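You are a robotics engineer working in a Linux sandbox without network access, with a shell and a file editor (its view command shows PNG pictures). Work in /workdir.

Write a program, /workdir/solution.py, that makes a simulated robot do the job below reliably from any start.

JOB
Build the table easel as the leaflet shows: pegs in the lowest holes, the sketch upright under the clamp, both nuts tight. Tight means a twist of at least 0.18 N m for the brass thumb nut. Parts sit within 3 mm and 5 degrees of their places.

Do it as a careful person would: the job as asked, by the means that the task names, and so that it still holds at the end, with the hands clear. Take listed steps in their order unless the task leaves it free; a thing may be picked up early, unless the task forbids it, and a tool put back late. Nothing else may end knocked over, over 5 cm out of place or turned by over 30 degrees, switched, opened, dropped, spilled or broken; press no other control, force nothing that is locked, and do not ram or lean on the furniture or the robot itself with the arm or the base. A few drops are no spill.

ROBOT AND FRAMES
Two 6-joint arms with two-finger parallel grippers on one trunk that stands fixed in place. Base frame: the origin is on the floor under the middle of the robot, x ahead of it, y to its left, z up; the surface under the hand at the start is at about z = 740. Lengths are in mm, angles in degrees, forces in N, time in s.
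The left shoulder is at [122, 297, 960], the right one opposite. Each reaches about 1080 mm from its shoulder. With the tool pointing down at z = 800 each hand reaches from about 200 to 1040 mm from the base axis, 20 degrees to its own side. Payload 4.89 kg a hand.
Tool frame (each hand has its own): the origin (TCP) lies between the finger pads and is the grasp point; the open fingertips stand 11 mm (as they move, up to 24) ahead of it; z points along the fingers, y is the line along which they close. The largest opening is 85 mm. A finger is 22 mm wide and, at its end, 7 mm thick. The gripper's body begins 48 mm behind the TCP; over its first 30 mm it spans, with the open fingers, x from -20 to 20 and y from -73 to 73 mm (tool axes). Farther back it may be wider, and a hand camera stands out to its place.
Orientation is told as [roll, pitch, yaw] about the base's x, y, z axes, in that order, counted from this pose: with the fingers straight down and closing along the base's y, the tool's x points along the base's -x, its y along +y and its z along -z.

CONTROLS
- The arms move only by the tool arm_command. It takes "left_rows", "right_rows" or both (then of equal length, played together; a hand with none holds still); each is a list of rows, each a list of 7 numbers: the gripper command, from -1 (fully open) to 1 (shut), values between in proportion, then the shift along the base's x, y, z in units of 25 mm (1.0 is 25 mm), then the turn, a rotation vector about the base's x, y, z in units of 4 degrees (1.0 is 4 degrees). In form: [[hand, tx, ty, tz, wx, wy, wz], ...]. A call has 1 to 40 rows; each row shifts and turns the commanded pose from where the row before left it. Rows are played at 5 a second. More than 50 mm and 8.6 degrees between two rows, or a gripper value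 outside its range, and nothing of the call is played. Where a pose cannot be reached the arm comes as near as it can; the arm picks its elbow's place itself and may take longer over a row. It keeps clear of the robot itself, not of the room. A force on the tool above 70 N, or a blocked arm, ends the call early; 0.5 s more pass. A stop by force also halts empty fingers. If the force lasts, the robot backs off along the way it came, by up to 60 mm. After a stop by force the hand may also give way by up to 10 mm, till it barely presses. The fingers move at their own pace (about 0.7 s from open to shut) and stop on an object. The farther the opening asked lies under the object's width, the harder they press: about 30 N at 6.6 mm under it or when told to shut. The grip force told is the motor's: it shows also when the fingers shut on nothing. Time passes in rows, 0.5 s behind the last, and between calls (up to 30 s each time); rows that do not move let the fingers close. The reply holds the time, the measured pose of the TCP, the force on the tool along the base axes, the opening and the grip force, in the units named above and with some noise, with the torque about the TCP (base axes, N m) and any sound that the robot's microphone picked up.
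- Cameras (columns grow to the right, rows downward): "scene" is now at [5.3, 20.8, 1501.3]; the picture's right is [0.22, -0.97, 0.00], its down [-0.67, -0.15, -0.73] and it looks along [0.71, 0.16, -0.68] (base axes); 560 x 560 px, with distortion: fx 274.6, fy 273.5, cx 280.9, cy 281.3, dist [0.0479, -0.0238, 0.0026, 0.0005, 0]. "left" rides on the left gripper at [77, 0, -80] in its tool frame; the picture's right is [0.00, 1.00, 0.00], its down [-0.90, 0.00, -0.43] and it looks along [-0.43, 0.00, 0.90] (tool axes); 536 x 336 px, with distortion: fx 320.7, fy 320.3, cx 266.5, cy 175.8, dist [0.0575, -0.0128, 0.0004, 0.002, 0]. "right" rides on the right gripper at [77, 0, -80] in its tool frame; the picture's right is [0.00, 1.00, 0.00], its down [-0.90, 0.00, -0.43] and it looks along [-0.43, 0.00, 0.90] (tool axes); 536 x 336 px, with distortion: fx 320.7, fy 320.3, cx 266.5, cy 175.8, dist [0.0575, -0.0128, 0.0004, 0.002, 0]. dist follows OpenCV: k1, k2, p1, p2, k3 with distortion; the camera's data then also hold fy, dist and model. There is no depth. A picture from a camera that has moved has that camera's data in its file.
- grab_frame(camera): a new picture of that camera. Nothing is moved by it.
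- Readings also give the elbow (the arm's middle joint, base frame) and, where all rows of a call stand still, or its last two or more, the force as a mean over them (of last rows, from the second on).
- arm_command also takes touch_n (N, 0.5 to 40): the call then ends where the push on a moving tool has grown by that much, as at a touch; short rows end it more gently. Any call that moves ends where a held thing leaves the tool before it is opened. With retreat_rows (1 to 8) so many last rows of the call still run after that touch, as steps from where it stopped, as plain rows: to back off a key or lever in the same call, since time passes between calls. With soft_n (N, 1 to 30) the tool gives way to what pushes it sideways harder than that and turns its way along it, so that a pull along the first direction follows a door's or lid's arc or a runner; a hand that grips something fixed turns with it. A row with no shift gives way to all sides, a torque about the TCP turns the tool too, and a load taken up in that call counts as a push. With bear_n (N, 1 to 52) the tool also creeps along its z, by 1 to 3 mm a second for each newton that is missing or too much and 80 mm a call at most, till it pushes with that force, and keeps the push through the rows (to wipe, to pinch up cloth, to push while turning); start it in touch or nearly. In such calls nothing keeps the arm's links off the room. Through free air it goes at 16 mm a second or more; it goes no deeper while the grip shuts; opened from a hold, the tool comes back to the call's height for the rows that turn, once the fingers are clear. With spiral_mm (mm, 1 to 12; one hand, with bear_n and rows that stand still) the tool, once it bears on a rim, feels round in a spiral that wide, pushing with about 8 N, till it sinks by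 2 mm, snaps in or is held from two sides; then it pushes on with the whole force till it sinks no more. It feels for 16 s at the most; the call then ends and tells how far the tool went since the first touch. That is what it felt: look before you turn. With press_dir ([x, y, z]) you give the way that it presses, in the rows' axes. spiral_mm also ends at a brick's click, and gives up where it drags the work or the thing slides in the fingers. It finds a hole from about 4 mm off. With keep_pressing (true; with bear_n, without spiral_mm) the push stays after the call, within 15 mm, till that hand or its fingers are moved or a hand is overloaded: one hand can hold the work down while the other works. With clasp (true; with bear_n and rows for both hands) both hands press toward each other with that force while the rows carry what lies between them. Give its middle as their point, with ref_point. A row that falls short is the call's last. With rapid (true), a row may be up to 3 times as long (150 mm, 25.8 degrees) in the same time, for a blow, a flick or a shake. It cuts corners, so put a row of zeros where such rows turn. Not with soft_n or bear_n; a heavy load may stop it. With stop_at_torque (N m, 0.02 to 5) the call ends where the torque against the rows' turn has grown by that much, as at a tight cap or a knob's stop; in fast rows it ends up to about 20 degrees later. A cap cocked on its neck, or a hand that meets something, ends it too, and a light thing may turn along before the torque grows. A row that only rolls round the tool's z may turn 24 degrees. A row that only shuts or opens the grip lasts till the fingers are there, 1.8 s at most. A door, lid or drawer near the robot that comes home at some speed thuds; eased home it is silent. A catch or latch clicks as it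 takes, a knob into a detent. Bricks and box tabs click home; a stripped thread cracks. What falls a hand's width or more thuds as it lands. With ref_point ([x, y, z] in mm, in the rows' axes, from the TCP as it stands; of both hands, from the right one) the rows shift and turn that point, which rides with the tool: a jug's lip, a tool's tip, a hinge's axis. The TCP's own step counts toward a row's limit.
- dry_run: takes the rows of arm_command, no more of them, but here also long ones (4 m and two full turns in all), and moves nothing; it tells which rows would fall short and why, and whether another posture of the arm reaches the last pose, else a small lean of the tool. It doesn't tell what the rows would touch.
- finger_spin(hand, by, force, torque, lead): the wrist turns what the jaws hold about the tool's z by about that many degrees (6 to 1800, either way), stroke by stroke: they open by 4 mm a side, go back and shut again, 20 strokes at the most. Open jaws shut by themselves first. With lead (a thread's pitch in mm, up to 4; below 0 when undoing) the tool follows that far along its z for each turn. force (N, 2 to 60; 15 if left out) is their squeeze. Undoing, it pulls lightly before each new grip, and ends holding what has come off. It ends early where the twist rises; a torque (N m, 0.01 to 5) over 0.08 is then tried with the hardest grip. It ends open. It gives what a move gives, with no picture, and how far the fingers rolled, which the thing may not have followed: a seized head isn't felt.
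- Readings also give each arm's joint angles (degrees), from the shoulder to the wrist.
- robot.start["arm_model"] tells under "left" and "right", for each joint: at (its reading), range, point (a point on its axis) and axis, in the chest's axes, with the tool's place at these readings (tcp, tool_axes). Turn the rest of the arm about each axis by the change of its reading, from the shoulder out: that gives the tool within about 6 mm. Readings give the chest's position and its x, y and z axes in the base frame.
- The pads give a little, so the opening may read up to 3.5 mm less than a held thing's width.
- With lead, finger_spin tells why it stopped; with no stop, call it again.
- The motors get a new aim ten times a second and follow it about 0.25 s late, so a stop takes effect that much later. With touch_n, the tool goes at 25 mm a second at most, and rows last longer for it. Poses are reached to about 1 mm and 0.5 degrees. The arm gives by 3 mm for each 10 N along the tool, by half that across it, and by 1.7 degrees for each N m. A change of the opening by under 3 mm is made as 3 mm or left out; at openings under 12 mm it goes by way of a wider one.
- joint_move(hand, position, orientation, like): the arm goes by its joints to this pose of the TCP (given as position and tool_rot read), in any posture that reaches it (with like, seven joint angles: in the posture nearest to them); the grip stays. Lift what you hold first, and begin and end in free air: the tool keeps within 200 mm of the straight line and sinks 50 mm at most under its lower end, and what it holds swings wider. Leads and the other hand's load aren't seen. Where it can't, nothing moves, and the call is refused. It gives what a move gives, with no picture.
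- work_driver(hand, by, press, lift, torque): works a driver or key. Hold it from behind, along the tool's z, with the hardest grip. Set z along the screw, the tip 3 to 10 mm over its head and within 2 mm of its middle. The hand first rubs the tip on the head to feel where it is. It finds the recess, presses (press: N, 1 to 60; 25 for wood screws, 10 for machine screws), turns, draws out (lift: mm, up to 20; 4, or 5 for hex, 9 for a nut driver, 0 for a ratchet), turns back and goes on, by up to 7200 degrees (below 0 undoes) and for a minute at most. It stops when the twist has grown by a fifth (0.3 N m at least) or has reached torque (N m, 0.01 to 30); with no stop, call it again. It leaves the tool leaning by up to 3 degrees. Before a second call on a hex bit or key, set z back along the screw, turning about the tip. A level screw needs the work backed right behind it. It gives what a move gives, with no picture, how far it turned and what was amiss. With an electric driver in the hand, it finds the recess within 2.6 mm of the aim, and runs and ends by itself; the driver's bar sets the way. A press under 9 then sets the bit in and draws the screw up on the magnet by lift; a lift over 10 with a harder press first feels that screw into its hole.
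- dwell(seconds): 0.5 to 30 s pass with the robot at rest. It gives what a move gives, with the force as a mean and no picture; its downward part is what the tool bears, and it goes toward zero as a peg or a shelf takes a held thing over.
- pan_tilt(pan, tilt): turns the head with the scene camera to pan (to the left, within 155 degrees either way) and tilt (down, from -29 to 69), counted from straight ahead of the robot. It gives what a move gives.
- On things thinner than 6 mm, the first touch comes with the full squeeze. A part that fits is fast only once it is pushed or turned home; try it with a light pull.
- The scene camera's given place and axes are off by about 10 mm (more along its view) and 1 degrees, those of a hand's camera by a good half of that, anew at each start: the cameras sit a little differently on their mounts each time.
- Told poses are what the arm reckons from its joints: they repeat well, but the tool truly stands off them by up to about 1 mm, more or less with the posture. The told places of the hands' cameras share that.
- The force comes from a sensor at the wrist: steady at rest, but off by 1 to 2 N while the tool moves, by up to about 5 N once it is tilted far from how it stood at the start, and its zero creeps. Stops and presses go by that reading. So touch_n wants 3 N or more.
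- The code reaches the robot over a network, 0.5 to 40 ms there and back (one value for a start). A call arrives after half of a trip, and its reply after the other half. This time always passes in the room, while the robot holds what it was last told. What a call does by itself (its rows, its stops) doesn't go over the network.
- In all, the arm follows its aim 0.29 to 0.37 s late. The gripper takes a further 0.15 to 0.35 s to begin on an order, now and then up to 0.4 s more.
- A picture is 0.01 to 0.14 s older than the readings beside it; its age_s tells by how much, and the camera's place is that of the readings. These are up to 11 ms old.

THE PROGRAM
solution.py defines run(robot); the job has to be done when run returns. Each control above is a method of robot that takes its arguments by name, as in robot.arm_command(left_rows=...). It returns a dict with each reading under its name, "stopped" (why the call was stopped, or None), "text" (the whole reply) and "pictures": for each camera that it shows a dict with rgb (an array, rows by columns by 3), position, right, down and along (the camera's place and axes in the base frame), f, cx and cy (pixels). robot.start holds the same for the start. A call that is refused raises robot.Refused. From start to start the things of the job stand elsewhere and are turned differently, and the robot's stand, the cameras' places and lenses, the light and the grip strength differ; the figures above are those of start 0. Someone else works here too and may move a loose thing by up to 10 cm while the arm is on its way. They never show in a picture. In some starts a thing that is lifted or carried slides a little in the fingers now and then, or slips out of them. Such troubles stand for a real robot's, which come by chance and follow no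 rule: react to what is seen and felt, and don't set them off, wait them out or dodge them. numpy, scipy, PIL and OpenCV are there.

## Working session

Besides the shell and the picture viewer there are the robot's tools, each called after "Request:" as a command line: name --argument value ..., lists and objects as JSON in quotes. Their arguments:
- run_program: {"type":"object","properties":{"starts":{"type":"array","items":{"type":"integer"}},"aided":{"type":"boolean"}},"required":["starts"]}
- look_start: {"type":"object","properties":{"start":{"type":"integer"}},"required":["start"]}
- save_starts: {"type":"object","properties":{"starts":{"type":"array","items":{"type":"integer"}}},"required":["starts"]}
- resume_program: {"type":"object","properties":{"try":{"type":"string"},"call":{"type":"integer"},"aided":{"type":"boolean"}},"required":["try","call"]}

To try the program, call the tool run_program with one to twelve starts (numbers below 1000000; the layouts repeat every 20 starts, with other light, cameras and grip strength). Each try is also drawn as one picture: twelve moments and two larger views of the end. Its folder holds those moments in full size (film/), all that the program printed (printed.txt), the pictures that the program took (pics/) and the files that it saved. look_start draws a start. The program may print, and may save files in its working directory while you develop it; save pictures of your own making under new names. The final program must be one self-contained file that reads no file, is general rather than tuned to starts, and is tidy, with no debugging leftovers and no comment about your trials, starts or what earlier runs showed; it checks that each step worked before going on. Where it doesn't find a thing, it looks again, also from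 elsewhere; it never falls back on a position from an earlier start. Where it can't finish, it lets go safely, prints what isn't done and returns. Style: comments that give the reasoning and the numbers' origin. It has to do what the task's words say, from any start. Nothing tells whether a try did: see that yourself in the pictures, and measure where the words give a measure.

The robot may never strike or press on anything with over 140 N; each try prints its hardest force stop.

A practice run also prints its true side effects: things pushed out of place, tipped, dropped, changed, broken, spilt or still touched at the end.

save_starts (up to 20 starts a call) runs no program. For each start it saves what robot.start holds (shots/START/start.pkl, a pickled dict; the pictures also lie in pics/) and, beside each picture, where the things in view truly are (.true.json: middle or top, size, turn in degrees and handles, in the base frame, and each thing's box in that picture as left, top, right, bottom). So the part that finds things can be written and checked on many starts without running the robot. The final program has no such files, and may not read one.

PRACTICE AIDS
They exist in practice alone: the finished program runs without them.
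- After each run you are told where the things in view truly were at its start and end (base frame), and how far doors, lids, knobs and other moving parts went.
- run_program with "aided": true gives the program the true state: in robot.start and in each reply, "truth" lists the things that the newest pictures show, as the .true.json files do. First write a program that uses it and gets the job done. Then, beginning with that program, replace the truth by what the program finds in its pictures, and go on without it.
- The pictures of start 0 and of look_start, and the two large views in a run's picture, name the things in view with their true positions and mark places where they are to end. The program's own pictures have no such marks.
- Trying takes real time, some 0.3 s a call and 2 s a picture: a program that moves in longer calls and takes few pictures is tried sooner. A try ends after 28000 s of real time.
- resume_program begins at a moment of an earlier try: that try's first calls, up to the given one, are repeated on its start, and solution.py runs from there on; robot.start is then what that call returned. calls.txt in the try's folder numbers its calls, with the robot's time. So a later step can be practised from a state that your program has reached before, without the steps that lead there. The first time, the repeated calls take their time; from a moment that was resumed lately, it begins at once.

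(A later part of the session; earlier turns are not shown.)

View /workdir/m0.png

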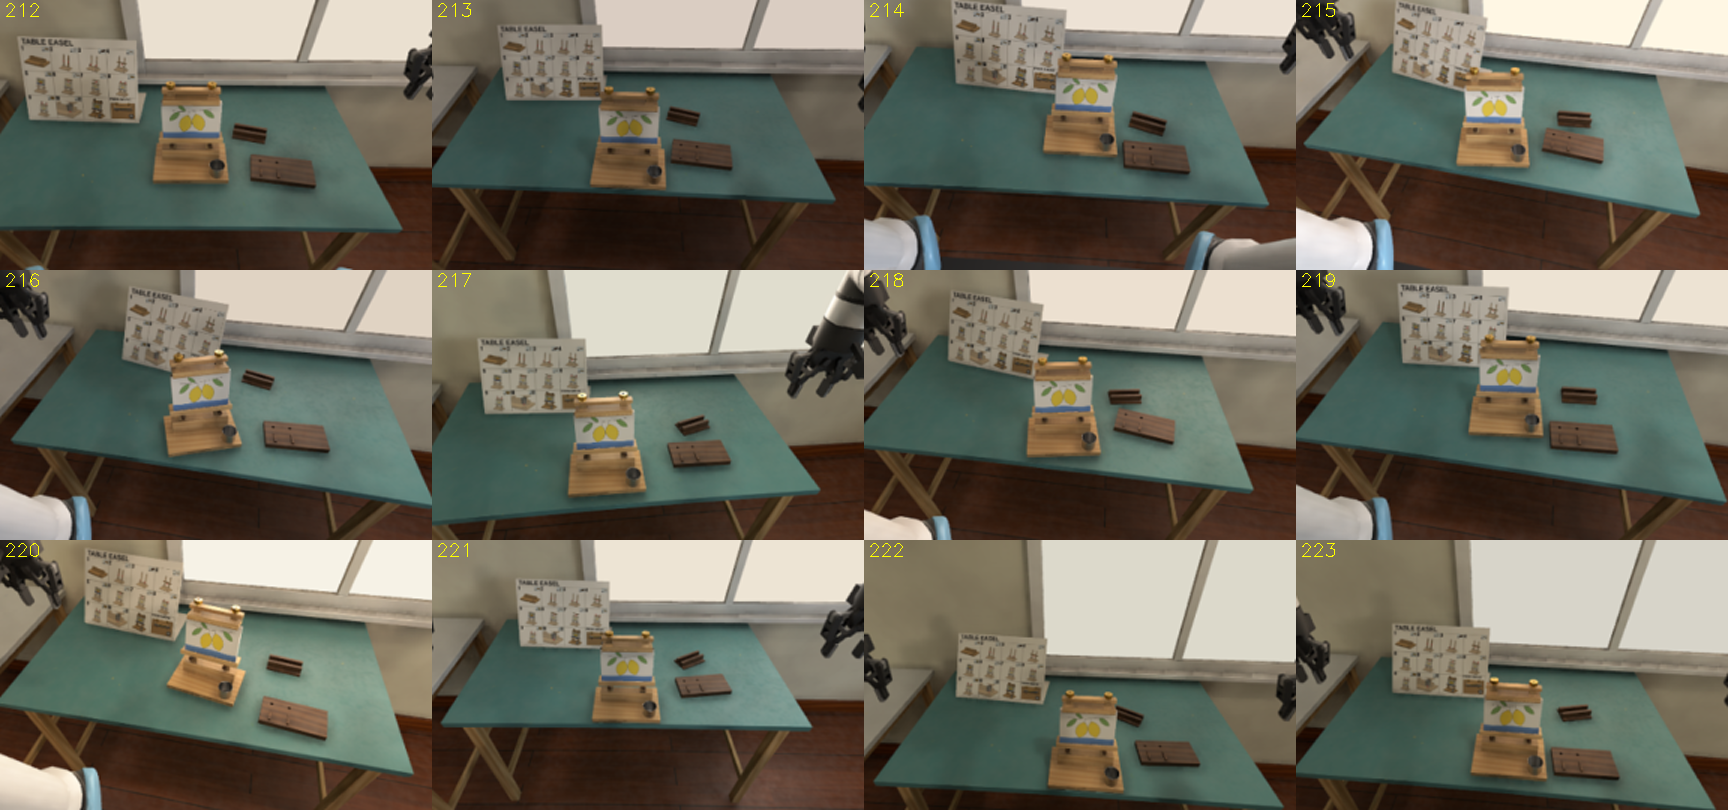

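```bash
cd /workdir/dev && python3 - <<'EOF'
import glob,json,numpy as np
for s in (216,218):
    c=[l.split() for l in open(f'/workdir/runs/057_start{s}/calls.txt')]
    grabs=[(int(x[0]),float(x[1])) for x in c if x[3]=='grab_frame']
    pics=sorted(glob.glob(f'/workdir/runs/057_start{s}/pics/*.json'))
    print(s,len(grabs),len(pics))
    if s==216: print(open(pics[5]).read()[:600])
    pics=[p for p in pics if not p.split('/')[-1].startswith('000')]
    for g,p in zip(grabs,pics):
        j=json.load(open(p))
        if (330 if s==218 else 390)<g[1]<(520 if s==218 else 580): print('  ',g,p.split('/')[-1],np.round(j['position']))
EOF
grep -h "result" /workdir/runs/04[247]_*/log.txt | head -2; python3 - <<'EOF'
import glob,re,numpy as np
out=[]
for f in sorted(glob.glob('/workdir/runs/04[247]_start*/log.txt')):
    kind=None; res=[]
    for l in open(f):
        w=l.split()
        if len(w)>2 and w[1]=='take': kind=w[2]
        if len(w)>2 and w[1]=='result' and kind=='canvas': res.append(np.array(re.search(r'\[(.*?)\]',l).group(1).split(),float))
        if len(w)>2 and w[1]=='TRUTH' and res:
            T={n:(c,y,t) for n,c,y,t in eval(l.split('TRUTH')[1])}
            if 'sketched canvas' in T and 'canvas ledge' in T:
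                a=np.radians(T['canvas ledge'][1]); d=np.subtract(T['sketched canvas'][0],T['canvas ledge'][0])
                out.append((round(float(d[:2]@[-np.sin(a),np.cos(a)]),1),f.split('/')[-2],T['sketched canvas'][2],res[-1][[1,2,3,5]].tolist()))
for o in sorted(out): print(o)
EOF
```

```text
216 100 103
{"position": [779.2, 440.3, 1189.4], "right": [0.9669, 0.2552, -0.0003], "down": [0.2387, -0.9043, 0.3541], "along": [0.09, -0.3425, -0.9352], "f": 320.7, "cx": 266.5, "cy": 175.8, "fy": 320.3, "dist": [0.0575, -0.0128, 0.0004, 0.002, 0], "model": "radial", "age_s": 0.098}
   (247, 411.5) 283_left.json [574. 236. 997.]
   (250, 420.6) 286_right.json [ 852. -184. 1001.]
   (255, 435.8) 292_right.json [ 640.   27. 1078.]
   (271, 451.8) 309_right.json [ 657.   32. 1088.]
   (273, 455.5) 311_right.json [ 428.   94. 1277.]
   (275, 458.4) 313_right.json [ 512. -146. 1126.]
   (277, 461.1) 315_right.json [ 368.   94. 1074.]
   (279, 463.4) 317_right.json [ 452.  240. 1209.]
   (281, 465.9) 319_right.json [ 600.  201. 1302.]
   (284, 474.8) 323_left.json [729. 466. 872.]
   (289, 486.8) 328_left.json [ 555.  187. 1128.]
   (291, 489.0) 330_left.json [ 580.  122. 1128.]
   (314, 513.3) 354_left.json [ 598.  216. 1087.]
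   (316, 519.1) 356_left.json [796. 242. 901.]
   (321, 532.6) 362_left.json [ 592.  172. 1149.]
   (323, 535.1) 364_left.json [ 615.  106. 1152.]
   (341, 554.3) 382_left.json [ 627.  184. 1140.]
   (343, 560.5) 384_left.json [ 499. -205.  925.]
   (348, 572.6) 390_left.json [ 658.   96. 1140.]
   (350, 574.5) 392_left.json [ 617.  105. 1133.]
   (352, 576.8) 394_left.json [ 684.  129. 1120.]
   (354, 578.8) 396_left.json [ 652.  116. 1128.]
218 85 88
   (190, 331.8) 221_left.json [708. 538. 929.]
   (195, 343.3) 226_left.json [ 624.  196. 1182.]
   (222, 374.4) 255_left.json [627. 237. 997.]
   (225, 382.0) 258_right.json [ 816.  -61. 1001.]
   (230, 395.7) 264_right.json [ 635.  163. 1078.]
   (244, 408.8) 279_right.json [ 650.  166. 1089.]
   (246, 411.9) 281_right.json [ 459.   86. 1277.]
   (248, 414.7) 283_right.json [ 544. -153. 1126.]
   (250, 417.3) 285_right.json [ 401.   87. 1075.]
   (252, 419.5) 287_right.json [ 484.  234. 1210.]
   (254, 421.7) 289_right.json [ 632.  193. 1302.]
   (257, 430.5) 293_left.json [780. 484. 897.]
   (262, 442.2) 298_left.json [ 612.  159. 1153.]
   (264, 444.4) 300_left.json [ 624.   93. 1152.]
   (287, 466.9) 324_left.json [ 660.  170. 1112.]
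   (289, 473.0) 326_left.json [851. 319. 900.]
   (294, 485.6) 332_left.json [ 636.  166. 1150.]
   (296, 488.0) 334_left.json [ 647.   97. 1149.]
   (313, 505.4) 352_left.json [ 672.  174. 1140.]
   (316, 512.9) 355_right.json [ 645. -102.  949.]
 157.9   result [0.27 0.19 0.67 0.45 0.01 0.  ] 0.91 [0.91, 0.91, 0.31]
 191.7   result [0.41 0.51 0.53 0.24 0.07 0.  ] 0.92 [0.92, 0.39, 0.37]
(3.9, '047_start165', 11, [0.36, -0.25, -0.27, -0.29])
(4.1, '044_start139', 12, [0.33, -0.27, -0.14, -0.14])
(5.0, '044_start137', 11, [0.8, -0.42, -0.27, 0.11])
(5.0, '044_start141', 11, [0.6, -1.2, -0.31, -0.08])
(5.0, '044_start144', 11, [-0.17, -1.18, -0.37, -0.12])
(5.0, '044_start147', 10, [0.78, -2.39, -0.36, 0.2])
(5.0, '047_start161', 10, [1.0, -0.72, -0.13, -0.01])
(5.0, '047_start163', 10, [0.65, -0.25, 0.17, -0.19])
(5.0, '047_start164', 11, [0.84, -0.83, -0.49, -0.25])
(5.0, '047_start168', 11, [0.17, -0.66, -0.07, -0.03])
(5.1, '044_start140', 11, [0.55, -0.73, -0.06, 0.01])
(5.1, '044_start143', 11, [0.99, 0.16, -0.27, -0.08])
(5.1, '044_start145', 11, [0.53, -1.45, -0.2, 0.03])
(5.3, '044_start138', 11, [0.67, -2.2, -0.19, 0.34])
(6.0, '044_start142', 11, [0.74, -1.14, -0.25, -0.13])
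(6.0, '044_start146', 11, [0.96, -1.83, -0.17, 0.19])
(6.0, '044_start148', 11, [0.6, -1.12, -0.26, 0.15])
(6.0, '047_start162', 11, [0.63, -0.72, -0.19, -0.15])
(6.0, '047_start166', 11, [0.93, -0.58, -0.14, -0.19])
(6.0, '047_start167', 11, [0.25, -0.16, 0.29, -0.18])
```

```bash
cd /workdir && cmp solution.py dev/final_054.py && cat > dev/probe_canvas.py <<'EOF'
def run(robot):
    T={}
    for cam in ('scene','left','right'):
        for t in robot.grab_frame(camera=cam)['truth']:
            if 'canvas' in t['name'] or 'upright' in t['name']: T[t['name'],round(t['centre'][1]/60)]=t
    for t in T.values(): print('TRUE',t['name'],t['centre'],t['yaw'],t['tilt'])
EOF
cp dev/probe_canvas.py solution.py; grep -n "finger_spin" runs/057_start218/calls.txt
```

```text
394:394 677.7 s finger_spin
395:395 740.1 s finger_spin
396:396 784.9 s finger_spin
423:423 888.1 s finger_spin
424:424 950.4 s finger_spin
425:425 976.2 s finger_spin
```

Request:
resume_program --try "057_start218" --call 254 --aided true

```text
start 218: the program ran to its end; ended at 422 s after 3 calls; force stops 0; side effects: none; picture: runs/058_start218/film.png
truly, at the start (base frame, mm): easel base middle [787.0, 67.0, 770.0], turned 5.0 degrees; canvas ledge middle [696.0, 429.0, 749.0], turned -97.0 degrees; sketched canvas middle [826.0, -137.0, 811.0], turned -80.0 degrees; canvas clamp middle [782.0, 408.0, 749.0], turned -88.0 degrees; top rail middle [850.0, 396.0, 746.0], turned -89.0 degrees; steel water cup middle [540.0, -180.0, 765.0], turned -5.0 degrees; easel upright middle [528.0, 339.0, 748.0], turned 1.0 degrees; ledge peg middle [571.0, 32.0, 764.0], turned 144.0 degrees; brass washer middle [672.0, -128.0, 769.0], turned -101.0 degrees; easel upright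 middle [593.0, 429.0, 748.0], turned 0.0 degrees; ledge peg middle [662.0, 272.0, 764.0], turned 9.0 degrees; brass washer middle [661.0, -182.0, 769.0], turned -101.0 degrees; brass thumb nut middle [643.0, -255.0, 767.0], turned -101.0 degrees; brass thumb nut middle [698.0, -265.0, 767.0], turned -101.0 degrees; small parts block middle [682.0, -201.0, 754.0], turned -101.0 degrees; canvas holder middle [826.0, -137.0, 755.0], turned -80.0 degrees
truly, at the end (base frame, mm): easel base middle [595.0, 80.0, 770.0], turned -80.0 degrees; canvas ledge middle [624.0, 85.0, 846.0], turned -80.0 degrees; sketched canvas middle [630.0, 86.0, 912.0], turned -80.0 degrees; canvas clamp middle [782.0, 408.0, 749.0], turned -88.0 degrees; top rail middle [850.0, 396.0, 746.0], turned -89.0 degrees; steel water cup middle [540.0, -180.0, 765.0], turned -5.0 degrees; easel upright middle [631.0, 147.0, 888.0], turned -80.0 degrees; ledge peg middle [625.0, 25.0, 831.0], turned -66.0 degrees; brass washer middle [672.0, -128.0, 769.0], turned -101.0 degrees; easel upright middle [652.0, 29.0, 888.0], turned -80.0 degrees; ledge peg middle [603.0, 142.0, 831.0], turned -125.0 degrees; brass washer middle [661.0, -182.0, 769.0], turned -101.0 degrees; brass thumb nut middle [643.0, -255.0, 767.0], turned -101.0 degrees; brass thumb nut middle [698.0, -265.0, 767.0], turned -101.0 degrees
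TRUE canvas ledge [624.0, 85.0, 846.0] -80.0 10
TRUE sketched canvas [630.0, 86.0, 912.0] -80.0 11
TRUE canvas clamp [782.0, 408.0, 749.0] -88.0 0
TRUE easel upright [631.0, 147.0, 888.0] -80.0 11
TRUE easel upright [652.0, 29.0, 888.0] -80.0 11
```

Request:
resume_program --try "057_start218" --call 316 --aided true

```text
start 218: the program ran to its end; ended at 513 s after 3 calls; force stops 0; side effects: none; picture: runs/059_start218/film.png
truly, at the start (base frame, mm): easel base middle [787.0, 67.0, 770.0], turned 5.0 degrees; canvas ledge middle [696.0, 429.0, 749.0], turned -97.0 degrees; sketched canvas middle [826.0, -137.0, 811.0], turned -80.0 degrees; canvas clamp middle [782.0, 408.0, 749.0], turned -88.0 degrees; top rail middle [850.0, 396.0, 746.0], turned -89.0 degrees; steel water cup middle [540.0, -180.0, 765.0], turned -5.0 degrees; easel upright middle [528.0, 339.0, 748.0], turned 1.0 degrees; ledge peg middle [571.0, 32.0, 764.0], turned 144.0 degrees; brass washer middle [672.0, -128.0, 769.0], turned -101.0 degrees; easel upright middle [593.0, 429.0, 748.0], turned 0.0 degrees; ledge peg middle [662.0, 272.0, 764.0], turned 9.0 degrees; brass washer middle [661.0, -182.0, 769.0], turned -101.0 degrees; brass thumb nut middle [643.0, -255.0, 767.0], turned -101.0 degrees; brass thumb nut middle [698.0, -265.0, 767.0], turned -101.0 degrees; small parts block middle [682.0, -201.0, 754.0], turned -101.0 degrees; canvas holder middle [826.0, -137.0, 755.0], turned -80.0 degrees
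truly, at the end (base frame, mm): easel base middle [595.0, 80.0, 770.0], turned -80.0 degrees; canvas ledge middle [624.0, 85.0, 845.0], turned -80.0 degrees; sketched canvas middle [625.0, 85.0, 913.0], turned -80.0 degrees; canvas clamp middle [648.0, 90.0, 976.0], turned -80.0 degrees; top rail middle [660.0, 93.0, 999.0], turned 100.0 degrees; steel water cup middle [540.0, -180.0, 765.0], turned -5.0 degrees; easel upright middle [630.0, 147.0, 888.0], turned -80.0 degrees; brass washer middle [672.0, -128.0, 769.0], turned -101.0 degrees; easel upright middle [651.0, 29.0, 888.0], turned -80.0 degrees; ledge peg middle [603.0, 142.0, 831.0], turned -125.0 degrees; brass washer middle [661.0, -182.0, 769.0], turned -101.0 degrees; brass thumb nut middle [643.0, -255.0, 767.0], turned -101.0 degrees; brass thumb nut middle [698.0, -265.0, 767.0], turned -101.0 degrees; small parts block middle [682.0, -201.0, 754.0], turned -101.0 degrees; canvas holder middle [827.0, -137.0, 755.0], turned -80.0 degrees
TRUE canvas ledge [624.0, 85.0, 845.0] -80.0 9
TRUE sketched canvas [625.0, 85.0, 913.0] -80.0 11
TRUE canvas clamp [648.0, 90.0, 976.0] -80.0 16
TRUE easel upright [630.0, 147.0, 888.0] -80.0 11
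TRUE easel upright [651.0, 29.0, 888.0] -80.0 11
TRUE canvas holder [827.0, -137.0, 755.0] -80.0 0
```

```bash
cd /workdir && cp dev/final_054.py solution.py && wc -l solution.py
```

```text
2295 solution.py
```

```bash
cd /workdir && cmp solution.py dev/final_054.py && echo "real program in place"; tail -n2 runs/057_start218/calls.txt runs/057_start216/calls.txt; sed -n 255,316p runs/057_start218/calls.txt | awk '{printf "%s:%s:%s ",$1,$2,substr($4,1,4)}'; echo; cat > dev/probe_canvas.py <<'EOF'
def run(robot):
    T={}
    for cam in ('scene','left','right'):
        for t in robot.grab_frame(camera=cam)['truth']:
            if t['centre'][2]>780: T[t['name'],round(t['centre'][1]/60)]=t
    print('TRUE','; '.join('%s %s tilt %s'%(t['name'],t['centre'],t['tilt']) for t in T.values()))
    s=robot.start; print([s[k] for k in('left_position','left_tool_rot','left_contact_force','left_ft_torque','left_width')])
EOF
python3 - <<'EOF'
import glob,collections
C=collections.defaultdict(collections.Counter); odd=[]
for f in sorted(glob.glob('/workdir/runs/0[34]*_start*/log.txt')):
    L=[l for l in open(f) if ' TRUTH ' in l]
    if not L or 'The easel is built' not in open(f.replace('log.txt','printed.txt')).read(): continue
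    for n,c,y,t in eval(L[-1].split('TRUTH')[1]):
        if c[2]>772: C[n][t]+=1
for n in C: print(n,sorted(C[n].items()))
EOF
cp dev/probe_canvas.py solution.py
```

```text
real program in place
==> runs/057_start218/calls.txt <==
449 1007.2 s grab_frame
450 1011.1 s arm_command

==> runs/057_start216/calls.txt <==
480 1070.7 s grab_frame
481 1074.5 s arm_command
255:427.2:arm_ 256:430.5:arm_ 257:430.5:grab 258:433.5:arm_ 259:435.3:arm_ 260:436.9:arm_ 261:442.2:arm_ 262:442.2:grab 263:444.4:arm_ 264:444.4:grab 265:446.6:arm_ 266:447.9:arm_ 267:448.9:arm_ 268:449.9:arm_ 269:450.9:arm_ 270:451.7:arm_ 271:452.5:arm_ 272:453.3:arm_ 273:454.5:arm_ 274:455.7:arm_ 275:456.5:arm_ 276:457.3:arm_ 277:458.1:arm_ 278:459.1:arm_ 279:459.9:arm_ 280:460.7:arm_ 281:461.5:arm_ 282:462.3:arm_ 283:463.1:arm_ 284:463.9:arm_ 285:465.5:arm_ 286:466.9:arm_ 287:466.9:grab 288:473.0:arm_ 289:473.0:grab 290:476.0:arm_ 291:477.8:arm_ 292:479.4:arm_ 293:485.6:arm_ 294:485.6:grab 295:488.0:arm_ 296:488.0:grab 297:490.3:arm_ 298:491.5:arm_ 299:492.5:arm_ 300:493.5:arm_ 301:494.5:arm_ 302:495.3:arm_ 303:496.1:arm_ 304:496.9:arm_ 305:497.9:arm_ 306:498.9:arm_ 307:499.9:arm_ 308:500.7:arm_ 309:501.6:arm_ 310:502.4:arm_ 311:504.0:arm_ 312:505.4:arm_ 313:505.4:grab 314:509.5:arm_ 315:512.9:arm_ 316:512.9:grab 
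canvas ledge [(9, 2), (10, 13), (11, 10)]
sketched canvas [(10, 3), (11, 21), (12, 1)]
canvas clamp [(11, 24), (12, 1)]
top rail [(11, 25)]
steel water cup [(0, 25)]
easel upright [(11, 50)]
brass washer [(11, 15)]
brass thumb nut [(11, 50)]
ledge peg [(79, 1), (80, 23), (81, 9)]
```

Request:
resume_program --try "057_start218" --call 450 --aided true

```text
start 218: the program ran to its end; ended at 1011 s after 3 calls; force stops 0; side effects: none; picture: runs/060_start218/film.png
truly, at the start (base frame, mm): easel base middle [787.0, 67.0, 770.0], turned 5.0 degrees; canvas ledge middle [696.0, 429.0, 749.0], turned -97.0 degrees; sketched canvas middle [826.0, -137.0, 811.0], turned -80.0 degrees; canvas clamp middle [782.0, 408.0, 749.0], turned -88.0 degrees; top rail middle [850.0, 396.0, 746.0], turned -89.0 degrees; steel water cup middle [540.0, -180.0, 765.0], turned -5.0 degrees; easel upright middle [528.0, 339.0, 748.0], turned 1.0 degrees; ledge peg middle [571.0, 32.0, 764.0], turned 144.0 degrees; brass washer middle [672.0, -128.0, 769.0], turned -101.0 degrees; easel upright middle [593.0, 429.0, 748.0], turned 0.0 degrees; ledge peg middle [662.0, 272.0, 764.0], turned 9.0 degrees; brass washer middle [661.0, -182.0, 769.0], turned -101.0 degrees; brass thumb nut middle [643.0, -255.0, 767.0], turned -101.0 degrees; brass thumb nut middle [698.0, -265.0, 767.0], turned -101.0 degrees; small parts block middle [682.0, -201.0, 754.0], turned -101.0 degrees; canvas holder middle [826.0, -137.0, 755.0], turned -80.0 degrees
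truly, at the end (base frame, mm): easel base middle [596.0, 81.0, 770.0], turned -80.0 degrees; canvas ledge middle [626.0, 85.0, 846.0], turned -80.0 degrees; sketched canvas middle [629.0, 86.0, 913.0], turned -81.0 degrees; canvas clamp middle [651.0, 90.0, 976.0], turned -80.0 degrees; top rail middle [665.0, 92.0, 998.0], turned 99.0 degrees; steel water cup middle [561.0, -8.0, 774.0], turned -23.0 degrees; easel upright middle [633.0, 147.0, 888.0], turned -80.0 degrees; easel upright middle [652.0, 30.0, 888.0], turned -80.0 degrees; ledge peg middle [605.0, 143.0, 831.0], turned -127.0 degrees; brass thumb nut middle [657.0, 151.0, 1014.0], turned -64.0 degrees; brass thumb nut middle [677.0, 34.0, 1014.0], turned 65.0 degrees
TRUE canvas ledge [626.0, 85.0, 846.0] tilt 10; sketched canvas [629.0, 86.0, 913.0] tilt 12; canvas clamp [651.0, 90.0, 976.0] tilt 12; top rail [665.0, 92.0, 998.0] tilt 11; easel upright [633.0, 147.0, 888.0] tilt 11; brass washer [656.0, 151.0, 1005.0] tilt 11; easel upright [652.0, 30.0, 888.0] tilt 11; ledge peg [605.0, 143.0, 831.0] tilt 81; brass thumb nut [657.0, 151.0, 1014.0] tilt 11; brass thumb nut [677.0, 34.0, 1014.0] tilt 11
[[470.1, 459.2, 1160.6], [0.1, -0.2, 0.1], [-0.1, 0.0, 0.7], [0.0, -0.03, -0.01], 40.3]
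```

Request:
resume_program --try "057_start216" --call 481 --aided true

```text
start 216: the program ran to its end; ended at 1075 s after 3 calls; force stops 0; side effects: none; picture: runs/061_start216/film.png
truly, at the start (base frame, mm): easel base middle [609.0, 91.0, 770.0], turned -171.0 degrees; canvas ledge middle [645.0, 326.0, 749.0], turned -94.0 degrees; sketched canvas middle [872.0, -110.0, 811.0], turned -106.0 degrees; canvas clamp middle [735.0, 363.0, 749.0], turned -86.0 degrees; top rail middle [795.0, 320.0, 746.0], turned -90.0 degrees; steel water cup middle [671.0, -60.0, 765.0], turned -176.0 degrees; easel upright middle [515.0, 378.0, 748.0], turned -3.0 degrees; ledge peg middle [477.0, -33.0, 764.0], turned -153.0 degrees; brass washer middle [571.0, -164.0, 769.0], turned -86.0 degrees; easel upright middle [568.0, 365.0, 748.0], turned -3.0 degrees; ledge peg middle [611.0, -65.0, 764.0], turned -133.0 degrees; brass washer middle [575.0, -219.0, 769.0], turned -86.0 degrees; brass thumb nut middle [576.0, -294.0, 767.0], turned -86.0 degrees; brass thumb nut middle [631.0, -290.0, 767.0], turned -86.0 degrees; small parts block middle [599.0, -232.0, 754.0], turned -86.0 degrees; canvas holder middle [872.0, -110.0, 755.0], turned -106.0 degrees
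truly, at the end (base frame, mm): easel base middle [565.0, 81.0, 770.0], turned -70.0 degrees; canvas ledge middle [593.0, 91.0, 846.0], turned -70.0 degrees; sketched canvas middle [596.0, 92.0, 912.0], turned -70.0 degrees; canvas clamp middle [617.0, 100.0, 976.0], turned -70.0 degrees; top rail middle [631.0, 105.0, 998.0], turned 110.0 degrees; steel water cup middle [545.0, -13.0, 774.0], turned 115.0 degrees; easel upright middle [629.0, 41.0, 888.0], turned -71.0 degrees; ledge peg middle [563.0, 144.0, 831.0], turned 114.0 degrees; easel upright middle [589.0, 153.0, 888.0], turned -71.0 degrees; brass thumb nut middle [613.0, 161.0, 1014.0], turned -49.0 degrees; brass thumb nut middle [653.0, 49.0, 1014.0], turned 100.0 degrees
TRUE canvas ledge [593.0, 91.0, 846.0] tilt 9; sketched canvas [596.0, 92.0, 912.0] tilt 9; canvas clamp [617.0, 100.0, 976.0] tilt 16; top rail [631.0, 105.0, 998.0] tilt 11; easel upright [629.0, 41.0, 888.0] tilt 11; ledge peg [563.0, 144.0, 831.0] tilt 81; brass washer [652.0, 49.0, 1005.0] tilt 11; easel upright [589.0, 153.0, 888.0] tilt 11; ledge peg [603.0, 31.0, 831.0] tilt 81; brass washer [611.0, 161.0, 1005.0] tilt 11; brass thumb nut [613.0, 161.0, 1014.0] tilt 11; brass thumb nut [653.0, 49.0, 1014.0] tilt 11
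[[470.0, 459.7, 1159.9], [-0.3, 0.0, 0.1], [-0.4, 1.8, -0.6], [-0.28, -0.06, -0.01], 37.6]
```

Request:
resume_program --try "057_start218" --call 287 --aided true

```text
start 218: the program ran to its end; ended at 467 s after 3 calls; force stops 0; side effects: none; picture: runs/062_start218/film.png
truly, at the start (base frame, mm): easel base middle [787.0, 67.0, 770.0], turned 5.0 degrees; canvas ledge middle [696.0, 429.0, 749.0], turned -97.0 degrees; sketched canvas middle [826.0, -137.0, 811.0], turned -80.0 degrees; canvas clamp middle [782.0, 408.0, 749.0], turned -88.0 degrees; top rail middle [850.0, 396.0, 746.0], turned -89.0 degrees; steel water cup middle [540.0, -180.0, 765.0], turned -5.0 degrees; easel upright middle [528.0, 339.0, 748.0], turned 1.0 degrees; ledge peg middle [571.0, 32.0, 764.0], turned 144.0 degrees; brass washer middle [672.0, -128.0, 769.0], turned -101.0 degrees; easel upright middle [593.0, 429.0, 748.0], turned 0.0 degrees; ledge peg middle [662.0, 272.0, 764.0], turned 9.0 degrees; brass washer middle [661.0, -182.0, 769.0], turned -101.0 degrees; brass thumb nut middle [643.0, -255.0, 767.0], turned -101.0 degrees; brass thumb nut middle [698.0, -265.0, 767.0], turned -101.0 degrees; small parts block middle [682.0, -201.0, 754.0], turned -101.0 degrees; canvas holder middle [826.0, -137.0, 755.0], turned -80.0 degrees
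truly, at the end (base frame, mm): easel base middle [595.0, 80.0, 770.0], turned -80.0 degrees; canvas ledge middle [623.0, 85.0, 846.0], turned -80.0 degrees; sketched canvas middle [625.0, 85.0, 913.0], turned -80.0 degrees; canvas clamp middle [648.0, 90.0, 976.0], turned -80.0 degrees; top rail middle [850.0, 396.0, 746.0], turned -89.0 degrees; steel water cup middle [540.0, -180.0, 765.0], turned -5.0 degrees; easel upright middle [630.0, 147.0, 888.0], turned -80.0 degrees; brass washer middle [672.0, -128.0, 769.0], turned -101.0 degrees; easel upright middle [651.0, 29.0, 888.0], turned -80.0 degrees; brass washer middle [661.0, -182.0, 769.0], turned -101.0 degrees; brass thumb nut middle [643.0, -255.0, 767.0], turned -101.0 degrees; brass thumb nut middle [698.0, -265.0, 767.0], turned -101.0 degrees; canvas holder middle [827.0, -137.0, 755.0], turned -80.0 degrees; small parts block middle [682.0, -201.0, 754.0], turned -101.0 degrees
TRUE canvas ledge [623.0, 85.0, 846.0] tilt 9; sketched canvas [625.0, 85.0, 913.0] tilt 11; canvas clamp [648.0, 90.0, 976.0] tilt 16; easel upright [630.0, 147.0, 888.0] tilt 11; ledge peg [624.0, 25.0, 831.0] tilt 81; easel upright [651.0, 29.0, 888.0] tilt 11; ledge peg [603.0, 142.0, 831.0] tilt 81
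[[659.0, 92.5, 1033.0], [-10.7, 0.3, -80.1], [-0.1, -0.1, -0.3], [0.01, 0.0, -0.04], 62.4]
```

```bash
cd /workdir && cp dev/final_054.py solution.py && wc -l solution.py
```

```text
2295 solution.py
```

```bash
cd /workdir && cmp solution.py dev/final_054.py && cat > dev/probe_canvas.py <<'EOF'
def run(robot):
    T={}
    for cam in ('scene','left','right'):
        for t in robot.grab_frame(camera=cam)['truth']:
            if t['centre'][2]>780: T[t['name'],round(t['centre'][1]/60)]=t
    print('TRUE','; '.join('%s %s tilt %s'%(t['name'],t['centre'],t['tilt']) for t in T.values()))
    s=robot.start; print([s[k] for k in('left_position','left_tool_rot','left_contact_force','left_ft_torque','left_width','stopped')])
EOF
cp dev/probe_canvas.py solution.py; python3 - <<'EOF'
import glob
# the clamp's descent in two earlier logged runs, for comparison
for f in ('/workdir/runs/044_start139/log.txt','/workdir/runs/044_start142/log.txt'):
    kind=None; print(f)
    for l in open(f):
        w=l.split()
        if len(w)>2 and w[1]=='take': kind=w[2]
        if kind=='clamp' and len(w)>1 and (w[1].startswith('[') or w[1] in('landed','result','stopped','stuck')): print(l.rstrip()[:135])
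EOF
```

```text
/workdir/runs/044_start139/log.txt
 404.1      [ 0.61  0.41 50.87  0.12 -0.09  0.36] [0. 0. 0.] [0. 0. 0.] 50.00
 405.0      [ 0.43  0.23 48.4   0.22 -0.09  0.36] [-0.07  0.28  0.16] [-0.03 -0.02  0.01] 50.00
 405.9      [ 0.63  0.72 45.63  0.12 -0.09  0.36] [-0.18  0.2   0.14] [-0.02 -0.03  0.01] 50.00
 406.8      [ 0.4  -0.01 43.25  0.12 -0.09  0.36] [-0.05  0.38  0.18] [-0.04 -0.01  0.01] 50.00
 408.1      [ 0.9   0.47 31.11  0.12 -0.09  0.36] [0.12 0.18 0.04] [-0.03  0.02  0.02] 50.00
 409.4      [ 0.98  0.21 22.1   0.22 -0.09  0.36] [-0.26  0.33  0.06] [-0.05 -0.03  0.02] 50.00
 410.3      [ 0.96  0.56 19.1   0.12 -0.09  0.36] [-0.39  0.16 -0.07] [-0.01 -0.07 -0.01] 50.00
 411.2      [ 0.98  0.36 16.63  0.22 -0.09  0.36] [-0.35  0.47 -0.11] [-0.06 -0.04  0.  ] 50.00
 412.1      [ 1.07  0.69 14.24  0.12 -0.09  0.36] [-0.1  -0.05  0.3 ] [-0.03 -0.01 -0.  ] 50.00
 413.2      [ 0.88  0.46  6.65  0.12 -0.09  0.36] [0.05 0.39 0.08] [-0.06  0.04  0.01] 50.00
 414.1      [ 1.08  0.02  4.23  0.22 -0.09  0.36] [-0.29  0.17 -0.17] [-0.   -0.02  0.01] 50.00
 415.0      [ 0.8   0.58  1.88  0.12 -0.09  0.36] [ 0.13  0.34 -0.24] [-0.08  0.03  0.01] 50.00
 415.9      [ 1.2   0.22 -0.52  0.22 -0.09  0.36] [-0.46  0.35  0.07] [-0.04 -0.06  0.01] 50.00
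 416.8      [ 1.06  0.52 -1.08  0.12 -0.19  0.34] [-0.33 -0.28  4.74] [-0.2  -0.    0.01] 50.00
 417.7      [ 1.18  0.15 -1.36  0.12 -0.09  0.36] [-0.17  1.13  4.81] [-0.49 -0.06  0.03] 50.00
 419.0     stopped stopped in row 1 (left hand): the force on the tool changed by as much as was asked; the commanded pose now lies on 
 419.0      [ 1.11 -0.46 -2.91  0.12 -0.19  0.34] [0.25 0.06 2.15] [-0.11  0.03 -0.  ] 50.00
 419.0   landed -2.91 2.50
 423.1   result [ 0.77  0.37 -1.65 -0.39 -0.32  0.18] 0.93 1 [0.93, 0.93, 0.91]
/workdir/runs/044_start142/log.txt
 538.1      [-0.11 -0.28 51.11  0.05 -0.18 -0.05] [0. 0. 0.] [0. 0. 0.] 50.10
 539.0      [-0.12  0.1  48.64  0.05 -0.18 -0.05] [ 0.5  -0.   -0.51] [-0.02  0.08 -0.  ] 50.10
 539.8      [-0.12 -0.35 46.42  0.15 -0.18 -0.05] [ 0.2  -0.02 -0.41] [-0.02  0.03  0.01] 50.10
 540.6      [-0.12  0.23 43.26  0.05 -0.18 -0.05] [ 0.   -0.73 -0.45] [ 0.12  0.03 -0.  ] 50.10
 541.9      [-0.23 -0.18 31.26  0.05 -0.18 -0.05] [ 0.3  -0.14 -0.33] [0.02 0.05 0.01] 50.10
 543.2      [-0.23 -0.53 22.13  0.05 -0.18 -0.05] [-0.2  -0.53 -0.41] [ 0.06 -0.02 -0.01] 50.10
 544.0      [-0.34 -0.15 19.65  0.05 -0.18 -0.05] [-0.1  -0.83 -0.47] [ 0.14  0.   -0.02] 50.10
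 544.9      [-0.04 -0.46 17.26  0.15 -0.18 -0.05] [ 0.4  -0.2  -0.55] [ 0.05  0.08 -0.01] 50.10
 545.7      [-0.04  0.3  14.75  0.05 -0.18 -0.05] [-0.2  -0.22 -0.45] [ 0.03 -0.03 -0.01] 50.10
 546.8      [-0.25  0.08  6.96  0.05 -0.18 -0.05] [0.3  0.34 0.37] [-0.04  0.06  0.  ] 50.10
 547.6      [-0.35 -0.34  4.44  0.05 -0.18 -0.05] [ 0.4  -0.61 -0.02] [ 0.1   0.07 -0.  ] 50.10
 548.5      [-0.35 -0.22  1.2   0.05 -0.18 -0.05] [ 0.7  -0.11  0.08] [0.02 0.12 0.02] 50.10
 549.3      [-0.25 -0.09 -0.29  0.15  0.13 -0.09] [-0.7  -0.32  2.69] [-0.04  0.07 -0.01] 50.10
 550.2      [-0.12 -0.57 -0.49  0.15  0.02 -0.02] [-0.59 -0.56  7.02] [-0.03  0.04  0.02] 50.10
 550.2   landed -0.49 2.50
 554.1   result [-0.12 -0.28 -0.55  0.01  0.15 -0.08] 0.92 1 [0.92, 0.91, 0.69]
```

Request:
resume_program --try "057_start218" --call 278 --aided true

```text
start 218: the program ran to its end; ended at 459 s after 3 calls; force stops 0; side effects: ez clamp is still touched; picture: runs/063_start218/film.png
truly, at the start (base frame, mm): easel base middle [787.0, 67.0, 770.0], turned 5.0 degrees; canvas ledge middle [696.0, 429.0, 749.0], turned -97.0 degrees; sketched canvas middle [826.0, -137.0, 811.0], turned -80.0 degrees; canvas clamp middle [782.0, 408.0, 749.0], turned -88.0 degrees; top rail middle [850.0, 396.0, 746.0], turned -89.0 degrees; steel water cup middle [540.0, -180.0, 765.0], turned -5.0 degrees; easel upright middle [528.0, 339.0, 748.0], turned 1.0 degrees; ledge peg middle [571.0, 32.0, 764.0], turned 144.0 degrees; brass washer middle [672.0, -128.0, 769.0], turned -101.0 degrees; easel upright middle [593.0, 429.0, 748.0], turned 0.0 degrees; ledge peg middle [662.0, 272.0, 764.0], turned 9.0 degrees; brass washer middle [661.0, -182.0, 769.0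], turned -101.0 degrees; brass thumb nut middle [643.0, -255.0, 767.0], turned -101.0 degrees; brass thumb nut middle [698.0, -265.0, 767.0], turned -101.0 degrees; small parts block middle [682.0, -201.0, 754.0], turned -101.0 degrees; canvas holder middle [826.0, -137.0, 755.0], turned -80.0 degrees
truly, at the end (base frame, mm): easel base middle [595.0, 80.0, 770.0], turned -80.0 degrees; canvas ledge middle [624.0, 85.0, 846.0], turned -80.0 degrees; sketched canvas middle [630.0, 86.0, 912.0], turned -80.0 degrees; canvas clamp middle [650.0, 91.0, 985.0], turned -80.0 degrees; top rail middle [850.0, 396.0, 746.0], turned -89.0 degrees; steel water cup middle [540.0, -180.0, 765.0], turned -5.0 degrees; easel upright middle [631.0, 148.0, 888.0], turned -80.0 degrees; brass washer middle [672.0, -128.0, 769.0], turned -101.0 degrees; easel upright middle [652.0, 29.0, 888.0], turned -80.0 degrees; brass washer middle [661.0, -182.0, 769.0], turned -101.0 degrees; brass thumb nut middle [643.0, -255.0, 767.0], turned -101.0 degrees; brass thumb nut middle [698.0, -265.0, 767.0], turned -101.0 degrees; canvas holder middle [827.0, -137.0, 755.0], turned -80.0 degrees; small parts block middle [682.0, -201.0, 754.0], turned -101.0 degrees
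TRUE canvas ledge [624.0, 85.0, 846.0] tilt 10; sketched canvas [630.0, 86.0, 912.0] tilt 11; canvas clamp [650.0, 91.0, 985.0] tilt 11; easel upright [631.0, 148.0, 888.0] tilt 11; ledge peg [625.0, 25.0, 831.0] tilt 80; easel upright [652.0, 29.0, 888.0] tilt 11; ledge peg [603.0, 142.0, 831.0] tilt 81
[[652.4, 91.4, 998.7], [-10.6, 0.6, -80.2], [-0.2, -0.5, -0.2], [0.08, -0.04, -0.01], 50.0, None]
```

Request:
resume_program --try "057_start218" --call 283 --aided true

```text
start 218: the program ran to its end; ended at 463 s after 3 calls; force stops 0; side effects: ez clamp is still touched; picture: runs/064_start218/film.png
truly, at the start (base frame, mm): easel base middle [787.0, 67.0, 770.0], turned 5.0 degrees; canvas ledge middle [696.0, 429.0, 749.0], turned -97.0 degrees; sketched canvas middle [826.0, -137.0, 811.0], turned -80.0 degrees; canvas clamp middle [782.0, 408.0, 749.0], turned -88.0 degrees; top rail middle [850.0, 396.0, 746.0], turned -89.0 degrees; steel water cup middle [540.0, -180.0, 765.0], turned -5.0 degrees; easel upright middle [528.0, 339.0, 748.0], turned 1.0 degrees; ledge peg middle [571.0, 32.0, 764.0], turned 144.0 degrees; brass washer middle [672.0, -128.0, 769.0], turned -101.0 degrees; easel upright middle [593.0, 429.0, 748.0], turned 0.0 degrees; ledge peg middle [662.0, 272.0, 764.0], turned 9.0 degrees; brass washer middle [661.0, -182.0, 769.0], turned -101.0 degrees; brass thumb nut middle [643.0, -255.0, 767.0], turned -101.0 degrees; brass thumb nut middle [698.0, -265.0, 767.0], turned -101.0 degrees; small parts block middle [682.0, -201.0, 754.0], turned -101.0 degrees; canvas holder middle [826.0, -137.0, 755.0], turned -80.0 degrees
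truly, at the end (base frame, mm): easel base middle [595.0, 80.0, 770.0], turned -80.0 degrees; canvas ledge middle [624.0, 85.0, 845.0], turned -80.0 degrees; sketched canvas middle [629.0, 86.0, 912.0], turned -80.0 degrees; canvas clamp middle [648.0, 90.0, 976.0], turned -80.0 degrees; top rail middle [850.0, 396.0, 746.0], turned -89.0 degrees; steel water cup middle [540.0, -180.0, 765.0], turned -5.0 degrees; easel upright middle [630.0, 147.0, 888.0], turned -80.0 degrees; brass washer middle [672.0, -128.0, 769.0], turned -101.0 degrees; easel upright middle [651.0, 29.0, 888.0], turned -80.0 degrees; brass washer middle [661.0, -182.0, 769.0], turned -101.0 degrees; brass thumb nut middle [643.0, -255.0, 767.0], turned -101.0 degrees; brass thumb nut middle [698.0, -265.0, 767.0], turned -101.0 degrees; canvas holder middle [827.0, -137.0, 755.0], turned -80.0 degrees; small parts block middle [682.0, -201.0, 754.0], turned -101.0 degrees
TRUE canvas ledge [624.0, 85.0, 845.0] tilt 11; sketched canvas [629.0, 86.0, 912.0] tilt 11; canvas clamp [648.0, 90.0, 976.0] tilt 11; easel upright [630.0, 147.0, 888.0] tilt 11; easel upright [651.0, 29.0, 888.0] tilt 11
[[650.2, 90.9, 990.1], [-10.7, 0.2, -80.2], [0.6, -0.7, 9.5], [-0.06, 0.11, -0.03], 50.0, None]
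```

```bash
cd /workdir && cp dev/final_054.py solution.py && wc -l solution.py
```

```text
2295 solution.py
```

```bash
cd /workdir; cmp dev/final_054.py solution.py && echo same; ls dev; wc -l dev/p*.py
```

```text
same
bak_e48
build.py
e40.py
e41.py
e42.py
e43.py
e44.py
e45.py
e46.py
e47.py
e48.py
e49.py
ed.py
endcheck.py
final_048.py
final_054.py
fixL.pkl
geo.py
lay0.pkl
lay1.pkl
lay10.pkl
lay11.pkl
lay12.pkl
lay13.pkl
lay14.pkl
lay15.pkl
lay16.pkl
lay17.pkl
lay18.pkl
lay19.pkl
lay2.pkl
lay3.pkl
lay4.pkl
lay5.pkl
lay6.pkl
lay7.pkl
lay8.pkl
lay9.pkl
layouts.py
lg.sh
lib0.py
lp.py
m1.py
m2.py
m3.py
m4.py
m5.py
meas.py
mont.py
offline.py
p1_geometry.py
p2_shapes.py
p3_parts.py
p4_fit.py
p5_arm.py
p6_room.py
p7_sight.py
p8_hands.py
p9_job.py
probe_canvas.py
probe_hold.py
probe_spin.py
probe_twist.py
sm.sh
t_133.py
t_133b.py
t_145.py
t_152.py
t_166.py
t_67.py
t_70.py
t_70b.py
t_71.py
t_72.py
t_72b.py
t_72c.py
t_75.py
t_89.py
t_89b.py
t_89c.py
t_90.py
t_bad.py
t_body.py
t_body2.py
t_br.py
t_brass.py
t_cal.py
t_cal2.py
t_cal3.py
t_can.py
t_cmp.py
t_col.py
t_cup.py
t_cup2.py
t_cup3.py
t_cv.py
t_cv2.py
t_dbg.py
t_find.py
t_hand.py
t_hunt.py
t_ik.py
t_inhand.py
t_inhand2.py
t_lab.py
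t_lab2.py
t_lies.py
t_list.py
t_loc.py
t_looks.py
t_mc.py
t_mc2.py
t_mc3.py
t_pads.py
t_pads2.py
t_pads3.py
t_peg.py
t_plan.py
t_plan65.py
t_q.py
t_reach.py
t_slack.py
t_st.py
t_stud.py
t_stud2.py
t_survey.py
t_turn.py
t_up69.py
vw.py
x1.py
x2.py
x3.py
x4.py
x5.py
x_common.py
x_dev.py
y1.py
y2.py
z_absent.py
z_body.py
z_catch.py
z_cup.py
z_drop.py
z_force.py
z_skim.py
z_torque.py
z_turn.py
    97 dev/p1_geometry.py
    99 dev/p2_shapes.py
   165 dev/p3_parts.py
   151 dev/p4_fit.py
   221 dev/p5_arm.py
   220 dev/p6_room.py
   256 dev/p7_sight.py
   317 dev/p8_hands.py
   820 dev/p9_job.py
     7 dev/probe_canvas.py
    20 dev/probe_hold.py
    10 dev/probe_spin.py
    14 dev/probe_twist.py
  2397 total
```

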